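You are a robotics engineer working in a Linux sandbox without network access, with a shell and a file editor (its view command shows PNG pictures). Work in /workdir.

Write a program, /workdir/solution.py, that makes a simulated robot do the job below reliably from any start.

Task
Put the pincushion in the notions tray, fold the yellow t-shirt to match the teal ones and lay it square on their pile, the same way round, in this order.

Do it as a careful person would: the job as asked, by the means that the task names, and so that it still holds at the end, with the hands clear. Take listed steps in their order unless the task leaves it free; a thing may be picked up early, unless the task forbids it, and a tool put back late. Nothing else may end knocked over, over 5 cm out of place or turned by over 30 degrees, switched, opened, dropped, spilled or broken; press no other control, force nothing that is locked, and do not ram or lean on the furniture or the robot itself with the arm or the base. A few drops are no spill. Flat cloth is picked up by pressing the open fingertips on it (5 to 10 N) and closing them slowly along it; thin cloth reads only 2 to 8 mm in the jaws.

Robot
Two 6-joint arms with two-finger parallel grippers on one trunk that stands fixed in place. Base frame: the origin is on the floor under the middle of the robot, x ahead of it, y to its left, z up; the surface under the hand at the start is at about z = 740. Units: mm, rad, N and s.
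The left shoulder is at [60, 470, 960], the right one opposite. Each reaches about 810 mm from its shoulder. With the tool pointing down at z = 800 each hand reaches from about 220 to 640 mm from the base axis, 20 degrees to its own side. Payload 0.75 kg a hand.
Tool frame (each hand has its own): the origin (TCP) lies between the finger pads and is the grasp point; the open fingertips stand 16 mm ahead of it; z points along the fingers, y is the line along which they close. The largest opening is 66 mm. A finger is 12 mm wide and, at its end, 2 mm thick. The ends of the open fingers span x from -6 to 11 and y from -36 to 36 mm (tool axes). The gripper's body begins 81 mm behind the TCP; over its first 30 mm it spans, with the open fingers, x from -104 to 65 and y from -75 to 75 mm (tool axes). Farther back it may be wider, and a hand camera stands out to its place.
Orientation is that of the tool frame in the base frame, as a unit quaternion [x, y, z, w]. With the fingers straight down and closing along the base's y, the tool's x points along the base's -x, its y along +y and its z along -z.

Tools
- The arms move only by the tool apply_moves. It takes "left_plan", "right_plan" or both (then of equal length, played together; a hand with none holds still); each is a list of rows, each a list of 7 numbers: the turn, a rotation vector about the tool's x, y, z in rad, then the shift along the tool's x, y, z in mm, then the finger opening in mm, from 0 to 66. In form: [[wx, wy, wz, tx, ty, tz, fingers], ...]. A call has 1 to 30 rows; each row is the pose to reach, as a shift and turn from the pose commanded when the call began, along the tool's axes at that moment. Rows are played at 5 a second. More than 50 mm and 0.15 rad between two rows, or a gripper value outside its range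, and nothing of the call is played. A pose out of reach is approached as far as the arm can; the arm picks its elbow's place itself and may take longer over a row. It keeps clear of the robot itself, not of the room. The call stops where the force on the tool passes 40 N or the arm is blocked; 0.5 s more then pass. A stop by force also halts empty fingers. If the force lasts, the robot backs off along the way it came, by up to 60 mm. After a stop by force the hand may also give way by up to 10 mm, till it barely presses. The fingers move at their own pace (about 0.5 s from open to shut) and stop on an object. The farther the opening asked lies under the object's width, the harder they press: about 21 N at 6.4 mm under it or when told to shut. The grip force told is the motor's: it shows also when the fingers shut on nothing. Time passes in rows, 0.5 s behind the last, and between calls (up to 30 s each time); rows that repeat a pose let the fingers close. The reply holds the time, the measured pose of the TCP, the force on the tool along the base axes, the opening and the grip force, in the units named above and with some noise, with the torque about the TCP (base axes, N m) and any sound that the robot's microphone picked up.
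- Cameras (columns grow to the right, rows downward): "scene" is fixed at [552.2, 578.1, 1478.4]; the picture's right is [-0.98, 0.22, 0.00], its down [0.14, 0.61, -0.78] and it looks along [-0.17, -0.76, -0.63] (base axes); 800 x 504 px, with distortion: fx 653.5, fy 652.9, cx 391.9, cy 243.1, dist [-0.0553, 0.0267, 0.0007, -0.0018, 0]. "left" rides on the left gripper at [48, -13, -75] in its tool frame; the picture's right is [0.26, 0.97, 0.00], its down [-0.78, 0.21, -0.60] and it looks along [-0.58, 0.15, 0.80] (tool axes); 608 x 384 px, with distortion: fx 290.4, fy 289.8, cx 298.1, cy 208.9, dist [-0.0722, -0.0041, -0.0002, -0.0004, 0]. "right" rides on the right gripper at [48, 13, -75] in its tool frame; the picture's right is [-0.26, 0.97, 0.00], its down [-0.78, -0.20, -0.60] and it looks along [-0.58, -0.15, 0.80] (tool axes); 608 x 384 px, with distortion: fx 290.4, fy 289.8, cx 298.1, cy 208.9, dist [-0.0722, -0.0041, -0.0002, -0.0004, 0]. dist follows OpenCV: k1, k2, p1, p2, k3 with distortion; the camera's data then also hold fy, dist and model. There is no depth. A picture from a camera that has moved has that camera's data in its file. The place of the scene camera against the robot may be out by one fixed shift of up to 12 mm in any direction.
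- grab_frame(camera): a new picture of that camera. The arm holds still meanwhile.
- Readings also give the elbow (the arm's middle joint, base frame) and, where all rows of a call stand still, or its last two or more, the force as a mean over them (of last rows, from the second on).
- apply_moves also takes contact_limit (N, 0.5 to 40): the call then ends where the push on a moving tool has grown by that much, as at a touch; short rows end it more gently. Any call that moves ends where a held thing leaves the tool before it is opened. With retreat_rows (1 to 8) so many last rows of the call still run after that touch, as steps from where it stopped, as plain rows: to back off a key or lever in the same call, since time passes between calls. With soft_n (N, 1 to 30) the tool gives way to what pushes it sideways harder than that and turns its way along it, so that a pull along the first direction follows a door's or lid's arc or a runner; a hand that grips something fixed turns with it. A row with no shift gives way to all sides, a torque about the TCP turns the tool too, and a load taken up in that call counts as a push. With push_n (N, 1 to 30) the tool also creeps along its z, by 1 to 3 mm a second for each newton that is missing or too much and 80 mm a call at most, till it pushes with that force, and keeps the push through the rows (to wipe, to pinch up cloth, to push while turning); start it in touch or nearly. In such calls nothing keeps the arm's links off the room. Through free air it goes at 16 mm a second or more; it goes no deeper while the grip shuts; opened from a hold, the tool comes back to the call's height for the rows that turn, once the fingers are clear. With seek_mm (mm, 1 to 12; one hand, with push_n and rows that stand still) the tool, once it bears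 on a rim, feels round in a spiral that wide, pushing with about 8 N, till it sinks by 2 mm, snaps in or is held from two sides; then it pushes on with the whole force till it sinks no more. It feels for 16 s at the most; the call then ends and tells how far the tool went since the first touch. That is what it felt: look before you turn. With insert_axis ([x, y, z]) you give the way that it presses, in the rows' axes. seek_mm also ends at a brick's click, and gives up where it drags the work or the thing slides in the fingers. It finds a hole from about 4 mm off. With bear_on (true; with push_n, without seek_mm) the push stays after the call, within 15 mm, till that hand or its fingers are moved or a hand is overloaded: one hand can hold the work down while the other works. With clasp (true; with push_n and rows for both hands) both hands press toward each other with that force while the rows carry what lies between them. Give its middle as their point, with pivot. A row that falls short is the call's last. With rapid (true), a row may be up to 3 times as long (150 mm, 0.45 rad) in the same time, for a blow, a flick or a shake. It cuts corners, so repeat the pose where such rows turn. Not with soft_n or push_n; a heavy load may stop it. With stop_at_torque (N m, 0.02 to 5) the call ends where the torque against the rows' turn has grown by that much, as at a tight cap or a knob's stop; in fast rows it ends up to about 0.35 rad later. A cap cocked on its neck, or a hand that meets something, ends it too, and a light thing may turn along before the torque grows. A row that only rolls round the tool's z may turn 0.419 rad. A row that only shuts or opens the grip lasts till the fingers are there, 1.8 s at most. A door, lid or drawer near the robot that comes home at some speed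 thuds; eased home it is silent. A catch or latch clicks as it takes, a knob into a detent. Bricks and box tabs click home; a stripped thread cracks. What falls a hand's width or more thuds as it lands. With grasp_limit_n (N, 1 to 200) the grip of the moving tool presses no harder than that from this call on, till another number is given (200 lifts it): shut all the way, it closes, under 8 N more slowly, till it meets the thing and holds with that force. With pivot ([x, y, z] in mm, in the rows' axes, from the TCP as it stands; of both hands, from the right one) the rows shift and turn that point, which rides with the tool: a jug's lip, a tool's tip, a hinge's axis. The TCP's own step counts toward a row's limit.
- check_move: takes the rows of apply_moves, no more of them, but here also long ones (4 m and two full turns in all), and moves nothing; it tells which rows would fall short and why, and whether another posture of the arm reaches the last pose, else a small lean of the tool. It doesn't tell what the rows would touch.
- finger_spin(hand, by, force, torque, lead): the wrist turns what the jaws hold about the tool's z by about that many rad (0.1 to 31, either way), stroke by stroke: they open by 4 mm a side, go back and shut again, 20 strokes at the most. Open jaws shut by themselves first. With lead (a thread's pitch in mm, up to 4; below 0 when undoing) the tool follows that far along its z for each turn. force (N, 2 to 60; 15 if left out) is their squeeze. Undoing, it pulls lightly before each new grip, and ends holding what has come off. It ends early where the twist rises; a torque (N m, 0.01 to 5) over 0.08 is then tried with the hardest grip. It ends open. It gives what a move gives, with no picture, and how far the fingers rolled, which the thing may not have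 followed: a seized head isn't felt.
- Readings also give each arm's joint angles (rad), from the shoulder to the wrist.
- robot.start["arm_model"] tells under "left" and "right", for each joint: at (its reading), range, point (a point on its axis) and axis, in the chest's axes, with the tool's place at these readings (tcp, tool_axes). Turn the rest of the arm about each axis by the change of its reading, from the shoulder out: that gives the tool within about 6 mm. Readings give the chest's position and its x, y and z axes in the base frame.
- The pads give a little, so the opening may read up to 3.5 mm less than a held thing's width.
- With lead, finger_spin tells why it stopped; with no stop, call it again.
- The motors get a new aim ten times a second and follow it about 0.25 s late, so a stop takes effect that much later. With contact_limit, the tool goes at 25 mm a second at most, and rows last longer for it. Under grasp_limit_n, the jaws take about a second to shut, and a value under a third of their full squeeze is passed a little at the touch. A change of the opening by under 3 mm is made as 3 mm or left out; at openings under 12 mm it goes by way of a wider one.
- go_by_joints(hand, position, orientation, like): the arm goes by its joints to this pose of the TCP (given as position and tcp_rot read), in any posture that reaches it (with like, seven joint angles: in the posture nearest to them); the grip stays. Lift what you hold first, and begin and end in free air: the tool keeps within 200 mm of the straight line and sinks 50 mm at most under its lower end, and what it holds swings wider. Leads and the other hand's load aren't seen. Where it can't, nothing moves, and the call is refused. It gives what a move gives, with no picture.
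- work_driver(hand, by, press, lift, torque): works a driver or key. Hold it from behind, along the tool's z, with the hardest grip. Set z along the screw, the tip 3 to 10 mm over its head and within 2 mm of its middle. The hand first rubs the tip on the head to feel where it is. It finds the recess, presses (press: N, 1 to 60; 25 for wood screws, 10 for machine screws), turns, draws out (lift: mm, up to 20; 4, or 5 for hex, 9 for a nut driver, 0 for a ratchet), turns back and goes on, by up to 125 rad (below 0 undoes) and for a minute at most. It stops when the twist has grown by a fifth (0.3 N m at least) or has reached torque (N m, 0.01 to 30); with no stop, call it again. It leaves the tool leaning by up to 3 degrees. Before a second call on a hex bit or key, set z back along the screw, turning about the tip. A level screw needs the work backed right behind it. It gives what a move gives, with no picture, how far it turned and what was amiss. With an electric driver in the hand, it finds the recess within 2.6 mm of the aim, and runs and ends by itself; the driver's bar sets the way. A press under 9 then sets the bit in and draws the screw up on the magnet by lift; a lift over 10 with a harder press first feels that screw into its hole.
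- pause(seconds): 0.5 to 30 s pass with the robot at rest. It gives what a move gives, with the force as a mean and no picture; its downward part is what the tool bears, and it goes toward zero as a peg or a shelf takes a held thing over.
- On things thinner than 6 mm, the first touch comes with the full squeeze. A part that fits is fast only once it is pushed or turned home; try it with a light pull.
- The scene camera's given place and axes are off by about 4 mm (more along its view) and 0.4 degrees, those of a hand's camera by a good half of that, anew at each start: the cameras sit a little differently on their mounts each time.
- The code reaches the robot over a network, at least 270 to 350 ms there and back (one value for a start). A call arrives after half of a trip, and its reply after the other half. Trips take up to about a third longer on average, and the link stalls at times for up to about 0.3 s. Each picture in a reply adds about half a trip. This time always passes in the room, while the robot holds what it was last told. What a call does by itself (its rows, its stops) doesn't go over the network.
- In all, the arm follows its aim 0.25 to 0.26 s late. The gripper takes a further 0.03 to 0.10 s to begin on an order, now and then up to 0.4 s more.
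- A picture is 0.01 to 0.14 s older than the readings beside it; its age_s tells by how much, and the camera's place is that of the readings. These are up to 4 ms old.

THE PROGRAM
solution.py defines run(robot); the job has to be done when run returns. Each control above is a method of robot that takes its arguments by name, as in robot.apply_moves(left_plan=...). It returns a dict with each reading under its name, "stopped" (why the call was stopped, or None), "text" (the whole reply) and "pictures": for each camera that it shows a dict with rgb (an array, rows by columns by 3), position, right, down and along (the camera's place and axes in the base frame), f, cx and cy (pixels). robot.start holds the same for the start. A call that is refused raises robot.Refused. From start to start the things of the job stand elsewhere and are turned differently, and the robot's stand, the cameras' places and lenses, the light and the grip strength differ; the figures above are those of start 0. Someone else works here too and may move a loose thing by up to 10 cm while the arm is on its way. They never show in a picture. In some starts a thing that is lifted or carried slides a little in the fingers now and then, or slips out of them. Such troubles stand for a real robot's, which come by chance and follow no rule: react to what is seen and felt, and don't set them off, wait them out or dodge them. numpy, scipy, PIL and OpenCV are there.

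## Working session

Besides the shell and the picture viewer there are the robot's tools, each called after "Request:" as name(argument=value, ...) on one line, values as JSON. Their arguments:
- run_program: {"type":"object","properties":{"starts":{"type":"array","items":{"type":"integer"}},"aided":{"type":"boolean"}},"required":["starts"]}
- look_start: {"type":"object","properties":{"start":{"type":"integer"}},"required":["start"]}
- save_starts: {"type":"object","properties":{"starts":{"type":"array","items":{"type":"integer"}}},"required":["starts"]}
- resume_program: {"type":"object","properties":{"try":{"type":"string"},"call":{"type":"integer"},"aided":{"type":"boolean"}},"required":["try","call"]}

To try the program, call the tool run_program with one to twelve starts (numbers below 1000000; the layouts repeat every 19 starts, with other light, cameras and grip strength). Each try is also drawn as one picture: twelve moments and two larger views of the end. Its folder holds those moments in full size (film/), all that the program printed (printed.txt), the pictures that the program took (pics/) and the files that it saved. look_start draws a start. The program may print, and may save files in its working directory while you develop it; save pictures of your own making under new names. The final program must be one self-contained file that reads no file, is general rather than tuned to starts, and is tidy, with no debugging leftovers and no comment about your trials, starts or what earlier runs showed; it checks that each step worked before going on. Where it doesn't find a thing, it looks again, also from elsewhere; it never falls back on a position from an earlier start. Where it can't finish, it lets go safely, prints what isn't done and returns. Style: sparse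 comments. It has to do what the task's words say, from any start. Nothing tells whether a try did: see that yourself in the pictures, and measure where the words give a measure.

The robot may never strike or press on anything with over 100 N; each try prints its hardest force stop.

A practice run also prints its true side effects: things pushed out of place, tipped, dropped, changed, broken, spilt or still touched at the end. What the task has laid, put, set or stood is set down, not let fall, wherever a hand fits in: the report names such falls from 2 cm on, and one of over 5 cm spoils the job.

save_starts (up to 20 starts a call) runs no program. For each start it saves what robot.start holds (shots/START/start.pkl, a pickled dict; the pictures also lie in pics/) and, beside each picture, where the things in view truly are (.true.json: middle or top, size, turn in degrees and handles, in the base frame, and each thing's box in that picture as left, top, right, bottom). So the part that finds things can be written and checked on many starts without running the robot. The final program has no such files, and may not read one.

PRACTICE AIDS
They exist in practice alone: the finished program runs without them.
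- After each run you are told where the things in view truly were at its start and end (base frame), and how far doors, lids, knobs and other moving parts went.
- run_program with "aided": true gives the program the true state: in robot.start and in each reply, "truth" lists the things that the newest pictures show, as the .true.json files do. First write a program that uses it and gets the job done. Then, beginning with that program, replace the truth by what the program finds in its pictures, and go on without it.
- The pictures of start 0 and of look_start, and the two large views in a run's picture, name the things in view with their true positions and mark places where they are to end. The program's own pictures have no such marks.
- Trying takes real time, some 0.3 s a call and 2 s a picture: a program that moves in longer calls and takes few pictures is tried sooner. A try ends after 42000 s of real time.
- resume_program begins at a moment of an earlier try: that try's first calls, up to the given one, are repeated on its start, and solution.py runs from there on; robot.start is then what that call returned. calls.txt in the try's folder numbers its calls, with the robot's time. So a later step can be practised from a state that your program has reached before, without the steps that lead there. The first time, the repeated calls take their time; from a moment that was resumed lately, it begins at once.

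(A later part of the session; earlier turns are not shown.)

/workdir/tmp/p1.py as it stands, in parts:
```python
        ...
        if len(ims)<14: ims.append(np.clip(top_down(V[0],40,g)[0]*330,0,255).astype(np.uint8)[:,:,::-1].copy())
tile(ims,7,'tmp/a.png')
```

Request:
run_program(starts=[98,99,100,102,103,105,107,109,110,111,112,113], aided=true)

```text
start 98: the program ran to its end; ended at 352 s after 140 calls; force stops 0; side effects: none; picture: runs/023_start98/film.png
truly, at the start (base frame, mm): pincushion middle [307.0, 95.0, 756.0], turned -28.0 degrees; notions tray top [553.0, -401.0, 745.0], turned -57.0 degrees; yellow t-shirt middle [359.0, -178.0, 770.0], its own corners (two of the hem, then the upper outer ends) [[305.0, -195.0, 741.0], [316.0, -132.0, 741.0], [339.0, -83.0, 741.0], [404.0, -195.0, 741.0]], the middle of its top edge [346.0, -127.0, 773.0], 21% lying open; notions tray middle [553.0, -401.0, 751.0], turned -57.0 degrees; folded teal t-shirt middle [324.0, -542.0, 770.0], turned -81.0 degrees
truly, at the end (base frame, mm): pincushion middle [525.0, -390.0, 761.0], turned -86.0 degrees; notions tray top [553.0, -401.0, 745.0], turned -57.0 degrees; yellow t-shirt middle [452.0, 34.0, 748.0], its own corners (two of the hem, then the upper outer ends) [[256.0, 148.0, 742.0], [253.0, -53.0, 742.0], [509.0, 34.0, 743.0], [515.0, 165.0, 741.0]], the middle of its top edge [621.0, 3.0, 751.0], 71% lying open
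Not done: the yellow t-shirt is not folded neatly on the pile in its place (the t-shirt did not come out neat).
wall 4030 t 351.3

start 99: the program ran to its end; ended at 466 s after 184 calls; force stops 0; side effects: none; picture: runs/023_start99/film.png
truly, at the start (base frame, mm): pincushion middle [285.0, 117.0, 756.0], turned 53.0 degrees; notions tray top [616.0, -370.0, 745.0], turned -72.0 degrees; yellow t-shirt middle [424.0, -6.0, 770.0], its own corners (two of the hem, then the upper outer ends) [[381.0, -44.0, 741.0], [366.0, 19.0, 741.0], [367.0, 74.0, 741.0], [472.0, -3.0, 741.0]], the middle of its top edge [391.0, 36.0, 772.0], 21% lying open; folded teal t-shirt middle [398.0, -421.0, 770.0], turned -82.0 degrees; folded teal t-shirt middle [393.0, -425.0, 750.0], turned -85.0 degrees
truly, at the end (base frame, mm): pincushion middle [601.0, -348.0, 761.0], turned -4.0 degrees; notions tray top [616.0, -370.0, 745.0], turned -72.0 degrees; yellow t-shirt middle [454.0, 49.0, 749.0], its own corners (two of the hem, then the upper outer ends) [[254.0, 126.0, 742.0], [270.0, -9.0, 742.0], [525.0, 75.0, 741.0], [519.0, 161.0, 741.0]], the middle of its top edge [622.0, 16.0, 742.0], 66% lying open; folded teal t-shirt middle [398.0, -421.0, 770.0], turned -82.0 degrees; folded teal t-shirt middle [393.0, -425.0, 750.0], turned -85.0 degrees
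Not done: the yellow t-shirt is not folded neatly on the pile in its place (the t-shirt did not come out neat).
wall 4888 t 465.3

start 100: the program ran to its end; ended at 152 s after 87 calls; force stops 0; side effects: none; picture: runs/023_start100/film.png
truly, at the start (base frame, mm): pincushion middle [235.0, 51.0, 756.0], turned -92.0 degrees; notions tray top [555.0, -327.0, 745.0], turned -76.0 degrees; yellow t-shirt middle [377.0, -43.0, 770.0], its own corners (two of the hem, then the upper outer ends) [[320.0, -48.0, 741.0], [345.0, 11.0, 741.0], [378.0, 55.0, 741.0], [417.0, -69.0, 741.0]], the middle of its top edge [376.0, 10.0, 772.0], 22% lying open; folded teal t-shirt middle [332.0, -437.0, 770.0], turned -96.0 degrees; folded teal t-shirt middle [325.0, -443.0, 750.0], turned -98.0 degrees; notions tray middle [555.0, -327.0, 751.0], turned -76.0 degrees; binding reel middle [582.0, -373.0, 753.0], turned -91.0 degrees
truly, at the end (base frame, mm): pincushion middle [235.0, 51.0, 756.0], turned -92.0 degrees; notions tray top [555.0, -327.0, 745.0], turned -76.0 degrees; yellow t-shirt middle [377.0, -43.0, 770.0], its own corners (two of the hem, then the upper outer ends) [[320.0, -48.0, 741.0], [345.0, 11.0, 741.0], [378.0, 55.0, 741.0], [417.0, -69.0, 741.0]], the middle of its top edge [376.0, 10.0, 772.0], 22% lying open; folded teal t-shirt middle [332.0, -437.0, 770.0], turned -96.0 degrees; folded teal t-shirt middle [325.0, -443.0, 750.0], turned -98.0 degrees
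Not done: the pincushion is not in the tray; the yellow t-shirt is not folded neatly on the pile in its place (the pincushion is not in the tray).
wall 196 t 151.8

start 102: the program ran to its end; ended at 156 s after 87 calls; force stops 0; side effects: none; picture: runs/023_start102/film.png
truly, at the start (base frame, mm): pincushion middle [243.0, 20.0, 756.0], turned -25.0 degrees; notions tray top [563.0, -353.0, 745.0], turned -53.0 degrees; yellow t-shirt middle [401.0, -94.0, 770.0], its own corners (two of the hem, then the upper outer ends) [[344.0, -88.0, 741.0], [379.0, -35.0, 741.0], [421.0, 1.0, 741.0], [435.0, -127.0, 741.0]], the middle of its top edge [409.0, -42.0, 772.0], 22% lying open; folded teal t-shirt middle [302.0, -362.0, 770.0], turned -78.0 degrees; folded teal t-shirt middle [298.0, -367.0, 750.0], turned -80.0 degrees; notions tray middle [563.0, -353.0, 751.0], turned -53.0 degrees; binding reel middle [605.0, -384.0, 753.0], turned -68.0 degrees
truly, at the end (base frame, mm): pincushion middle [243.0, 20.0, 756.0], turned -25.0 degrees; notions tray top [563.0, -353.0, 745.0], turned -53.0 degrees; yellow t-shirt middle [401.0, -94.0, 770.0], its own corners (two of the hem, then the upper outer ends) [[344.0, -88.0, 741.0], [379.0, -35.0, 741.0], [421.0, 1.0, 741.0], [435.0, -127.0, 741.0]], the middle of its top edge [409.0, -42.0, 772.0], 22% lying open; folded teal t-shirt middle [302.0, -362.0, 770.0], turned -78.0 degrees; folded teal t-shirt middle [298.0, -367.0, 750.0], turned -80.0 degrees
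Not done: the pincushion is not in the tray; the yellow t-shirt is not folded neatly on the pile in its place (the pincushion is not in the tray).
wall 180 t 155.9

start 103: the program ran to its end; ended at 788 s after 307 calls; force stops 0; side effects: none; picture: runs/023_start103/film.png
truly, at the start (base frame, mm): pincushion middle [327.0, 175.0, 756.0], turned -85.0 degrees; notions tray top [648.0, -386.0, 745.0], turned -126.0 degrees; yellow t-shirt middle [441.0, -43.0, 770.0], its own corners (two of the hem, then the upper outer ends) [[385.0, -55.0, 741.0], [403.0, 7.0, 741.0], [431.0, 54.0, 741.0], [483.0, -65.0, 741.0]], the middle of its top edge [433.0, 9.0, 773.0], 22% lying open; folded teal t-shirt middle [425.0, -396.0, 770.0], turned -92.0 degrees; folded teal t-shirt middle [419.0, -403.0, 750.0], turned -95.0 degrees; notions tray middle [648.0, -386.0, 751.0], turned -126.0 degrees; binding reel middle [631.0, -435.0, 753.0], turned -141.0 degrees
truly, at the end (base frame, mm): pincushion middle [664.0, -362.0, 761.0], turned -144.0 degrees; yellow t-shirt middle [479.0, 47.0, 749.0], its own corners (two of the hem, then the upper outer ends) [[286.0, 135.0, 744.0], [276.0, -39.0, 742.0], [553.0, 0.0, 746.0], [540.0, 167.0, 741.0]], the middle of its top edge [651.0, 50.0, 751.0], 67% lying open; folded teal t-shirt middle [425.0, -396.0, 770.0], turned -92.0 degrees; folded teal t-shirt middle [419.0, -403.0, 750.0], turned -95.0 degrees
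Not done: the yellow t-shirt is not folded neatly on the pile in its place (the t-shirt did not come out neat).
wall 6390 t 787.5

start 105: the program ran to its end; ended at 873 s after 359 calls; force stops 5, the hardest at 60 N; side effects: none; picture: runs/023_start105/film.png
truly, at the start (base frame, mm): pincushion middle [362.0, 216.0, 756.0], turned -34.0 degrees; notions tray top [574.0, -351.0, 745.0], turned -75.0 degrees; yellow t-shirt middle [442.0, -6.0, 770.0], its own corners (two of the hem, then the upper outer ends) [[385.0, -7.0, 741.0], [414.0, 50.0, 741.0], [451.0, 91.0, 741.0], [480.0, -35.0, 741.0]], the middle of its top edge [445.0, 47.0, 772.0], 21% lying open; folded teal t-shirt middle [354.0, -443.0, 770.0], turned -100.0 degrees; folded teal t-shirt middle [346.0, -450.0, 750.0], turned -102.0 degrees; notions tray middle [574.0, -351.0, 751.0], turned -75.0 degrees; binding reel middle [602.0, -395.0, 753.0], turned -90.0 degrees
truly, at the end (base frame, mm): pincushion middle [565.0, -325.0, 761.0], turned -107.0 degrees; notions tray top [574.0, -350.0, 745.0], turned -75.0 degrees; yellow t-shirt middle [346.0, -440.0, 791.0], its own corners (two of the hem, then the upper outer ends) [[451.0, -376.0, 784.0], [376.0, -552.0, 752.0], [407.0, -500.0, 784.0], [407.0, -451.0, 788.0]], the middle of its top edge [440.0, -467.0, 782.0], 33% lying open; folded teal t-shirt middle [350.0, -440.0, 770.0], turned -107.0 degrees; folded teal t-shirt middle [360.0, -435.0, 750.0], turned -105.0 degrees
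Not done: the yellow t-shirt is not folded neatly on the pile in its place (the t-shirt did not come out neat).
wall 5861 t 872.9

start 107: the program ran to its end; ended at 352 s after 152 calls; force stops 0; side effects: none; picture: runs/023_start107/film.png
truly, at the start (base frame, mm): pincushion middle [347.0, 258.0, 756.0], turned -101.0 degrees; notions tray top [554.0, -243.0, 745.0], turned -84.0 degrees; yellow t-shirt middle [494.0, 44.0, 770.0], its own corners (two of the hem, then the upper outer ends) [[443.0, 18.0, 741.0], [444.0, 82.0, 741.0], [459.0, 135.0, 741.0], [541.0, 35.0, 741.0]], the middle of its top edge [473.0, 93.0, 773.0], 22% lying open; folded teal t-shirt middle [343.0, -369.0, 770.0], turned -91.0 degrees; folded teal t-shirt middle [337.0, -376.0, 750.0], turned -94.0 degrees; notions tray middle [554.0, -243.0, 751.0], turned -84.0 degrees; binding reel middle [574.0, -291.0, 753.0], turned -99.0 degrees
truly, at the end (base frame, mm): pincushion middle [550.0, -227.0, 761.0], turned -169.0 degrees; notions tray top [554.0, -257.0, 745.0], turned -87.0 degrees; yellow t-shirt middle [338.0, -363.0, 797.0], its own corners (two of the hem, then the upper outer ends) [[401.0, -354.0, 785.0], [412.0, -426.0, 787.0], [375.0, -341.0, 801.0], [394.0, -383.0, 801.0]], the middle of its top edge [444.0, -368.0, 782.0], 29% lying open; folded teal t-shirt middle [349.0, -368.0, 770.0], turned -93.0 degrees; folded teal t-shirt middle [349.0, -366.0, 750.0], turned -94.0 degrees
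Done: the pincushion is in the tray, and the yellow t-shirt is folded on the pile.
wall 3304 t 352.2

start 109: the program ran to its end; ended at 356 s after 153 calls; force stops 0; side effects: none; picture: runs/023_start109/film.png
truly, at the start (base frame, mm): pincushion middle [427.0, 165.0, 756.0], turned -106.0 degrees; notions tray top [609.0, -320.0, 745.0], turned -62.0 degrees; yellow t-shirt middle [494.0, -9.0, 770.0], its own corners (two of the hem, then the upper outer ends) [[439.0, -27.0, 741.0], [449.0, 36.0, 741.0], [471.0, 86.0, 741.0], [539.0, -24.0, 741.0]], the middle of its top edge [479.0, 42.0, 772.0], 22% lying open; folded teal t-shirt middle [375.0, -326.0, 770.0], turned -102.0 degrees; folded teal t-shirt middle [366.0, -332.0, 750.0], turned -104.0 degrees; notions tray middle [609.0, -320.0, 751.0], turned -62.0 degrees; binding reel middle [645.0, -357.0, 753.0], turned -77.0 degrees
truly, at the end (base frame, mm): pincushion middle [597.0, -296.0, 761.0], turned -178.0 degrees; notions tray top [609.0, -320.0, 745.0], turned -62.0 degrees; yellow t-shirt middle [357.0, -319.0, 800.0], its own corners (two of the hem, then the upper outer ends) [[430.0, -308.0, 782.0], [387.0, -360.0, 784.0], [403.0, -324.0, 795.0], [407.0, -342.0, 807.0]], the middle of its top edge [463.0, -337.0, 782.0], 29% lying open; folded teal t-shirt middle [371.0, -324.0, 770.0], turned -105.0 degrees; folded teal t-shirt middle [366.0, -321.0, 750.0], turned -104.0 degrees
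Done: the pincushion is in the tray, and the yellow t-shirt is folded on the pile.
wall 3272 t 356.2

start 110: the program ran to its end; ended at 151 s after 87 calls; force stops 0; side effects: none; picture: runs/023_start110/film.png
truly, at the start (base frame, mm): pincushion middle [226.0, 223.0, 756.0], turned -90.0 degrees; notions tray top [567.0, -247.0, 745.0], turned -118.0 degrees; yellow t-shirt middle [343.0, -18.0, 770.0], its own corners (two of the hem, then the upper outer ends) [[286.0, -15.0, 741.0], [319.0, 40.0, 741.0], [358.0, 78.0, 741.0], [379.0, -49.0, 741.0]], the middle of its top edge [349.0, 35.0, 772.0], 21% lying open; folded teal t-shirt middle [324.0, -361.0, 770.0], turned -74.0 degrees; notions tray middle [567.0, -247.0, 751.0], turned -118.0 degrees; binding reel middle [556.0, -299.0, 753.0], turned -133.0 degrees; folded teal t-shirt middle [320.0, -365.0, 750.0], turned -76.0 degrees
truly, at the end (base frame, mm): pincushion middle [226.0, 223.0, 756.0], turned -90.0 degrees; notions tray top [567.0, -247.0, 745.0], turned -118.0 degrees; yellow t-shirt middle [343.0, -18.0, 770.0], its own corners (two of the hem, then the upper outer ends) [[286.0, -15.0, 741.0], [319.0, 40.0, 741.0], [358.0, 78.0, 741.0], [379.0, -49.0, 741.0]], the middle of its top edge [349.0, 35.0, 772.0], 21% lying open; folded teal t-shirt middle [324.0, -361.0, 770.0], turned -74.0 degrees; folded teal t-shirt middle [320.0, -365.0, 750.0], turned -76.0 degrees
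Not done: the pincushion is not in the tray; the yellow t-shirt is not folded neatly on the pile in its place (the pincushion is not in the tray).
wall 194 t 150.6

start 111: the program ran to its end; ended at 393 s after 176 calls; force stops 0; side effects: none; picture: runs/023_start111/film.png
truly, at the start (base frame, mm): pincushion middle [369.0, 205.0, 756.0], turned 86.0 degrees; notions tray top [587.0, -269.0, 745.0], turned -72.0 degrees; yellow t-shirt middle [373.0, 45.0, 770.0], its own corners (two of the hem, then the upper outer ends) [[315.0, 43.0, 741.0], [343.0, 101.0, 741.0], [379.0, 142.0, 741.0], [411.0, 17.0, 741.0]], the middle of its top edge [374.0, 98.0, 772.0], 21% lying open; folded teal t-shirt middle [338.0, -443.0, 770.0], turned -76.0 degrees
truly, at the end (base frame, mm): pincushion middle [579.0, -250.0, 761.0], turned 11.0 degrees; notions tray top [588.0, -271.0, 745.0], turned -73.0 degrees; yellow t-shirt middle [326.0, -451.0, 792.0], its own corners (two of the hem, then the upper outer ends) [[389.0, -388.0, 790.0], [400.0, -546.0, 750.0], [399.0, -461.0, 782.0], [374.0, -442.0, 792.0]], the middle of its top edge [420.0, -412.0, 782.0], 33% lying open; folded teal t-shirt middle [334.0, -447.0, 770.0], turned -80.0 degrees; folded teal t-shirt middle [333.0, -437.0, 750.0], turned -79.0 degrees
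Not done: the yellow t-shirt is not folded neatly on the pile in its place (the t-shirt did not come out neat).
wall 3696 t 393.3

start 112: the program ran to its end; ended at 640 s after 250 calls; force stops 0; side effects: none; picture: runs/023_start112/film.png
truly, at the start (base frame, mm): pincushion middle [318.0, 205.0, 756.0], turned 129.0 degrees; notions tray top [559.0, -352.0, 745.0], turned -74.0 degrees; yellow t-shirt middle [360.0, -60.0, 770.0], its own corners (two of the hem, then the upper outer ends) [[306.0, -78.0, 741.0], [316.0, -15.0, 741.0], [339.0, 35.0, 741.0], [405.0, -76.0, 741.0]], the middle of its top edge [346.0, -9.0, 773.0], 21% lying open; folded teal t-shirt middle [314.0, -347.0, 770.0], turned -79.0 degrees; folded teal t-shirt middle [309.0, -352.0, 750.0], turned -81.0 degrees; notions tray middle [559.0, -352.0, 751.0], turned -74.0 degrees; binding reel middle [587.0, -396.0, 753.0], turned -89.0 degrees
truly, at the end (base frame, mm): pincushion middle [539.0, -340.0, 761.0], turned 61.0 degrees; notions tray top [559.0, -352.0, 745.0], turned -74.0 degrees; yellow t-shirt middle [302.0, -352.0, 797.0], its own corners (two of the hem, then the upper outer ends) [[359.0, -297.0, 784.0], [358.0, -419.0, 787.0], [332.0, -349.0, 801.0], [365.0, -342.0, 799.0]], the middle of its top edge [404.0, -369.0, 782.0], 31% lying open; folded teal t-shirt middle [308.0, -341.0, 770.0], turned -80.0 degrees; folded teal t-shirt middle [305.0, -336.0, 750.0], turned -81.0 degrees
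Not done: the yellow t-shirt is not folded neatly on the pile in its place (the t-shirt did not come out neat).
wall 5466 t 640.0

start 113: the program ran to its end; ended at 483 s after 206 calls; force stops 0; side effects: none; picture: runs/023_start113/film.png
truly, at the start (base frame, mm): pincushion middle [362.0, 185.0, 756.0], turned 24.0 degrees; notions tray top [633.0, -359.0, 745.0], turned -82.0 degrees; yellow t-shirt middle [455.0, -119.0, 770.0], its own corners (two of the hem, then the upper outer ends) [[398.0, -120.0, 741.0], [427.0, -63.0, 741.0], [464.0, -22.0, 741.0], [493.0, -148.0, 741.0]], the middle of its top edge [457.0, -66.0, 772.0], 21% lying open; folded teal t-shirt middle [416.0, -344.0, 770.0], turned -94.0 degrees; folded teal t-shirt middle [409.0, -351.0, 750.0], turned -97.0 degrees; notions tray middle [633.0, -359.0, 751.0], turned -82.0 degrees
truly, at the end (base frame, mm): pincushion middle [626.0, -340.0, 761.0], turned -51.0 degrees; notions tray top [633.0, -359.0, 745.0], turned -82.0 degrees; yellow t-shirt middle [406.0, -341.0, 796.0], its own corners (two of the hem, then the upper outer ends) [[486.0, -328.0, 784.0], [460.0, -447.0, 780.0], [456.0, -383.0, 795.0], [441.0, -341.0, 794.0]], the middle of its top edge [507.0, -342.0, 782.0], 31% lying open; folded teal t-shirt middle [410.0, -346.0, 770.0], turned -96.0 degrees; folded teal t-shirt middle [407.0, -340.0, 750.0], turned -94.0 degrees
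Not done: the yellow t-shirt is not folded neatly on the pile in its place (the t-shirt did not come out neat).
wall 4338 t 482.9
```

```bash
cd /workdir; for n in 100 102 110; do grep -A9 -m1 "< survey" runs/023_start$n/log.txt | cut -c1-150 | tail -5; done; for n in 98 99 103 105 107 109 111 112 113; do echo == $n $(grep VAR runs/023_start$n/log.txt) $(grep NEXT runs/023_start$n/log.txt | awk '{printf "%s ", $2}'); grep -h "NOTE\|STACK\|stopped\|SEARCHED" runs/023_start$n/log.txt | cut -c1-235; done
```

```text
> take_cushion c37
< take_cushion False
  c38 t=65.5 w=92 | l [260, 260, 1100, -30, 0, 0, 66] err [ 0.2  0.9 -1. ] F [ 3 -4  3] op 66.0 
  c39 t=68.0 w=95 | r [495, -346, 970, 16, -12, -3, 66] err [ 0.1 -4.1  2.7] F [-8 -3 -2] op 66.0 
  c41 t=71.4 w=99 | l [329, 178, 1137, -3, -18, -11, 66] err [-2.  -0.9  0.2] F [-6  4 -6] op 66.0 | r [345, -142, 1150, -19, -19, 21, 66] err [-1.  -
> take_cushion c37
< take_cushion False
  c38 t=67.1 w=78 | l [260, 260, 1100, -30, 0, 0, 66] err [ 0.6  0.8 -0.2] F [ 4 -3  3] op 65.9 
  c39 t=69.6 w=81 | r [490, -372, 970, 13, -12, -3, 66] err [-0.4 -0.6  1.7] F [-9 -2 -2] op 65.9 
  c41 t=73.3 w=86 | l [329, 178, 1137, -3, -18, -11, 66] err [-0.5  0.3 -1.6] F [-7  5 -6] op 65.9 | r [345, -142, 1150, -19, -19, 21, 66] err [-0.5 -
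> take_cushion c37
< take_cushion False
  c38 t=65.7 w=92 | l [260, 260, 1100, -30, 0, 0, 66] err [ 0.9 -0.  -0.8] F [ 4 -4  4] op 66.1 
  c39 t=68.3 w=95 | r [501, -275, 970, 24, -11, -5, 66] err [ 1.5  0.1 -1.9] F [-10  -4  -2] op 66.1 
  c41 t=71.7 w=99 | l [329, 178, 1137, -3, -18, -11, 66] err [ 0.1  1.5 -0.1] F [-9  5 -7] op 66.1 | r [345, -142, 1150, -19, -19, 21, 66] err [ 0.2 -
== 98 VAR B ends ends ends hem hem sleeves hem sleeves hem
NOTE side1 False [633.7 -12.5] -3.7 [[-90, -88, -87, -82, -78, -75, -67, -56], [139, 139, 142, 149, 149, 196, 182, 165]] [-379.6    3.1]
NOTE side1 False [630.8 -13.7] -2.5 [[-93, -92, -90, -84, -77, -69, -61, -53], [137, 139, 140, 150, 150, 202, 191, 169]] [-375.     4.7]
== 99 VAR B ends ends ends ends ends ends hem side ends ends hem ends ends hem
NOTE side1 False [634.7  -8.5] -1.5 [[-75, -74, -71, -70, -68, -67, -62, -57], [138, 141, 140, 141, 142, 183, 174, 167]] [-387.6    0.3]
NOTE side1 False [628.3  15.6] 1.9 [[-73, -72, -69, -67, -68, -65, -60, -54], [132, 138, 143, 146, 145, 193, 180, 173]] [-372.5    5.3]
== 103 VAR B ends ends ends hem ends ends ends hem ends ends ends ends ends ends ends ends ends ends ends ends ends ends hem sleeves hem side hem sleeves hem
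NOTE side1 False [654.  -12.4] -1.8 [[-74, -73, -70, -71, -67, -66, -63, -56], [132, 141, 143, 142, 141, 186, 189, 160]] [-380.1    2.8]
  c120 t=277.8 w=3158 | l [478, 165, 927, -20, 24, -11, 0] err [0. 0. 0.] F [ 2 -3  0] op 2.5 | r [478, -105, 927, 20, 27, 15, 0] err [0. 0. 0.] F [2 1 1] op 0.0 stopped in row 9 (right hand): the held thing left the tool; the commande
NOTE side1 False [665.    2.3] 1.0 [[-69, -63, -62, -59, -57, -56, -53, -45], [142, 141, 142, 141, 141, 194, 182, 151]] [-394.7   -4.3]
== 105 VAR A ends ends ends ends hem ends ends ends ends ends ends ends hem side ends ends hem
NOTE side1 True [634.2  -6.2] -2.3 [[-69, -68, -70, -71, -71, -70, -68, -66], [135, 139, 142, 146, 147, 187, 183, 170]] [-383.5    7.6]
NOTE strip True [645.5  28.9] 1.2 [[-76, -81, -80, -79, -79, -78, -77, -76], [82, 81, 81, 80, 79, 78, 77, 74]] [-386.6    1.4]
STACK stack v45 c144 untidy 1.83 ext [-98. -93. 105. 128.] gaps 0.16 est [ 3. -3.] 0 corners [[77, -93], [58, 131], [-87, 84], [-89, -79]] neck [93. -8.] top 820.0 own [[61, 94], [60, -46], [24, 25], [57, 53]] [([360.0, -174.0], 10.0),
  c164 t=381.6 w=3314 | r [295, -320, 741, 33, 0, 0, 30] err [0. 0. 0.] F [-2 -1  2] op 30.0 stopped in row 8 (right hand): the force on the tool passed its limit at 60 N (the readings are from after the stop); the commanded pose is no
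STACK stack v60 c196 untidy inf ext [-170.  195. -160.  236.] gaps 0.43 est [2. 0.] 3 corners [[-48, 609], [-194, 682], [-184, 433], [-64, 455]] neck [-88. 499.] top 795.0 own [[-134, 680], [-135, 602], [-80, 588], [-105, 460]] [([355.
  c206 t=477.1 w=3769 | l [346, 263, 744, -37, 1, 0, 30] err [0. 0. 0.] F [0 1 6] op 30.1 | r [298, 8, 742, 64, 1, 1, 22] err [0. 0. 0.] F [1 3 3] op 21.8 stopped in row 9 (left hand): the force on the tool passed its limit at 48 N (th
  c214 t=495.4 w=3833 | l [344, 250, 745, -38, 2, -1, 14] err [0. 0. 0.] F [-2 -1  6] op 14.1 | r [301, 7, 743, 63, 1, 2, 14] err [0. 0. 0.] F [-2 -2  4] op 14.1 stopped in row 11 (left hand): the force on the tool passed its limit at 
  c222 t=513.1 w=3905 | l [342, 240, 744, -40, 2, -1, 20] err [0. 0. 0.] F [ 0 -2  4] op 19.9 | r [303, 10, 743, 64, 1, 1, 20] err [0. 0. 0.] F [1 4 3] op 20.4 stopped in row 10 (left hand): the force on the tool passed its limit at 44
  c231 t=532.9 w=3984 | l [344, 240, 744, -39, 1, -1, 30] err [0. 0. 0.] F [0 0 5] op 29.9 stopped in row 10 (left hand): the force on the tool passed its limit at 52 N (the readings are from after the stop); the commanded pose is now 
NOTE side1 True [629.4  -6.7] -0.0 [[-75, -73, -73, -75, -75, -75, -75, -69], [137, 141, 141, 143, 147, 193, 183, 167]] [-381.4    8.6]
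NOTE strip True [639.2  32.2] 4.7 [[-81, -80, -80, -79, -76, -77, -76, -75], [80, 79, 80, 80, 79, 77, 80, 77]] [-381.9    4.5]
STACK stack v99 c345 untidy 2.45 ext [-100. -121.  101.  113.] gaps 0.2 est [ 5. -4.] 0 corners [[63, -122], [69, 113], [-93, 79], [-88, -77]] neck [93.  2.] top 819.0 own [[79, 95], [60, -104], [72, -39], [58, 8]] [([364.0, -201.0], 1
STACK stack v102 c358 untidy 2.11 ext [-104. -127.  100.   99.] gaps 0.19 est [10.  4.] 4 corners [[75, 101], [-93, 79], [-89, -77], [64, -123]] neck [94.  0.] top 819.0 own [[78, 91], [58, -100], [72, -41], [58, 6]] [([350.0, -440.0],
== 107 VAR A ends ends ends hem
NOTE side1 True [634.7   7.8] -5.0 [[-82, -82, -81, -76, -72, -71, -67, -62], [134, 139, 143, 146, 148, 199, 188, 161]] [-387.     4.6]
NOTE strip True [649.9  21.7] -3.9 [[-74, -80, -82, -77, -72, -72, -67, -62], [70, 75, 81, 84, 87, 89, 94, 92]] [-391.    -4.1]
STACK stack v43 c138 untidy 0.46 ext [-96. -88. 104.  96.] gaps 0.08 est [-7. -3.] 0 corners [[75, -86], [84, 88], [-100, 83], [-97, -77]] neck [94.  6.] top 826.0 own [[50, 17], [65, -54], [24, 28], [46, -13]] [([375.0, -155.0], 0.0),
STACK stack v46 c151 untidy 0.62 ext [-90. -87. 113.  94.] gaps 0.08 est [-15.  -4.] 2 corners [[76, -86], [78, 97], [-99, 83], [-97, -77]] neck [95.  5.] top 826.0 own [[51, 17], [66, -55], [25, 28], [46, -13]] [([349.0, -368.0], -3.0
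== 109 VAR A ends ends ends hem
NOTE side1 True [636.6   0.8] -1.1 [[-72, -71, -70, -69, -68, -68, -67, -60], [137, 139, 142, 143, 144, 193, 179, 154]] [-385.1    4.3]
NOTE strip True [647.1  27.6] 1.7 [[-71, -75, -78, -79, -78, -77, -75, -72], [79, 76, 76, 75, 76, 73, 80, 82]] [-384.4    5.9]
STACK stack v43 c139 untidy 0.84 ext [-105.  -97.  105.   96.] gaps 0.14 est [ 0. -3.] -1 corners [[64, -100], [75, 88], [-92, 81], [-100, -71]] neck [93. 10.] top 833.0 own [[54, 30], [25, -31], [32, 8], [39, -9]] [([361.0, -171.0], 1
STACK stack v46 c152 untidy 1.0 ext [-106.  -98.   98.   94.] gaps 0.13 est [ 4. -2.] 4 corners [[74, 89], [-95, 80], [-100, -71], [64, -100]] neck [92. 11.] top 833.0 own [[53, 31], [25, -31], [31, 8], [39, -8]] [([371.0, -324.0], -15
== 111 VAR A ends ends ends hem hem
  c102 t=214.7 w=2000 | l [279, -21, 803, 17, 0, 0, 0] err [0. 0. 0.] F [ 1 -2  0] op 0.0 | r [581, 2, 813, 15, 27, 20, 0] err [0. 0. 0.] F [-1 -2  0] op 3.3 stopped in row 4 (left hand): the held thing left the tool; the commanded pos
NOTE side1 True [634.8 -14.1] -1.9 [[-75, -74, -75, -75, -74, -73, -71, -68], [139, 140, 142, 145, 146, 192, 179, 174]] [-381.6    7.5]
NOTE strip True [647.7  15.4] -0.1 [[-90, -84, -80, -78, -74, -70, -68, -67], [80, 80, 82, 80, 80, 80, 82, 79]] [-389.8   -1.8]
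STACK stack v49 c162 untidy 1.82 ext [ -97. -112.  107.  108.] gaps 0.16 est [-1. -3.] -1 corners [[71, -114], [79, 102], [-92, 82], [-93, -80]] neck [90. 20.] top 813.0 own [[65, 49], [47, -110], [62, -24], [41, -1]] [([342.0, -195.0]
STACK stack v52 c175 untidy 1.58 ext [-105. -119.  103.   96.] gaps 0.15 est [4. 2.] 3 corners [[79, -106], [85, 94], [-93, 80], [-95, -81]] neck [91. 20.] top 814.0 own [[64, 49], [48, -109], [62, -25], [40, -2]] [([334.0, -447.0], 10
== 112 VAR A ends ends ends hem ends hem sleeves hem sleeves hem sleeves hem sleeves hem
NOTE side1 True [629.2 -14.7] -3.3 [[-76, -73, -76, -73, -70, -69, -68, -63], [139, 141, 140, 149, 149, 195, 195, 165]] [-375.7    7.8]
NOTE side1 True [634.   33.8] 4.0 [[-86, -81, -82, -79, -75, -74, -69, -62], [139, 140, 141, 142, 140, 162, 158, 143]] [-375.    -0.5]
NOTE strip True [648.8  75.5] 10.2 [[-73, -80, -80, -80, -78, -73, -71, -68], [85, 80, 78, 83, 81, 78, 77, 71]] [-398.1   -6.8]
STACK stack v69 c236 untidy 1.56 ext [ -97. -102.  107.   90.] gaps 0.12 est [ 2. -8.] -2 corners [[74, -103], [84, 61], [-85, 84], [-100, -80]] neck [ 91. -43.] top 827.0 own [[58, 35], [36, -84], [22, -12], [56, -10]] [([311.0, -164.
STACK stack v72 c249 untidy 1.51 ext [-102.  -98.  102.   93.] gaps 0.13 est [ 4. -8.] 1 corners [[74, -103], [85, 60], [-85, 84], [-100, -80]] neck [ 90. -44.] top 827.0 own [[58, 34], [36, -85], [22, -12], [56, -11]] [([308.0, -341.0
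== 113 VAR A ends ends ends hem ends hem ends ends hem
NOTE side1 False [643.4 -11.9] -3.5 [[-76, -73, -73, -70, -70, -65, -63, -56], [138, 140, 142, 145, 145, 183, 176, 148]] [-394.3   -0.5]
  c116 t=260.2 w=2648 | l [537, 165, 893, -19, 2, -1, 0] err [0. 0. 0.] F [-3  2  0] op 0.0 | r [475, -34, 895, 22, 11, 7, 0] err [0. 0. 0.] F [2 2 0] op 2.7 stopped in row 8 (left hand): the held thing left the tool; the commanded pos
NOTE side1 True [635.1  -0.7] -0.7 [[-69, -69, -70, -72, -73, -75, -73, -72], [135, 141, 142, 142, 143, 187, 181, 166]] [-378.7    4.4]
NOTE strip True [645.1   5.8] -3.9 [[-83, -81, -80, -79, -78, -78, -75, -68], [72, 76, 83, 86, 88, 91, 100, 98]] [-392.3   -1. ]
STACK stack v57 c192 untidy 1.5 ext [ -93. -101.  106.  112.] gaps 0.16 est [ 3. -0.] 0 corners [[82, -75], [72, 98], [-82, 88], [-94, -76]] neck [95. 17.] top 831.0 own [[73, 28], [62, -92], [51, -30], [31, 10]] [([385.0, -181.0], 13.
STACK stack v60 c205 untidy 1.26 ext [-103. -108.  101.  100.] gaps 0.17 est [7. 4.] 4 corners [[76, 96], [-82, 89], [-97, -76], [81, -78]] neck [96. 14.] top 831.0 own [[74, 26], [60, -95], [50, -32], [30, 8]] [([410.0, -346.0], -6.0)
```

```bash
cd /workdir; cat > dev/seq.py <<'E'
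import sys,glob,cv2,numpy as np
# seq.py run starts size perrow
run=sys.argv[1]; S=int(sys.argv[3]); per=int(sys.argv[4]); ims=[]
for n in sys.argv[2].split(','):
    for f in sorted(glob.glob(f'runs/{run}_start{n}/[mk][0-9]*.png'),key=lambda f:f.split('/')[-1][1:3]):
        im=cv2.imread(f)
        if im.shape[1]==330: im=im[10:,25:315]
        im=cv2.resize(im,(S,S),interpolation=cv2.INTER_AREA); cv2.putText(im,n+':'+f.split('/')[-1][1:3],(3,12),0,0.45,(0,140,0),1); ims.append(im)
    if len(ims)%per: ims.append(0*ims[0])
while len(ims)%per: ims.append(0*ims[0])
cv2.imwrite('tmp/a.png',np.vstack([np.hstack(ims[i:i+per]) for i in range(0,len(ims),per)]))
E
python3 dev/seq.py 023 98,99,103,107,109 150 13
```

```text
(no output)
```

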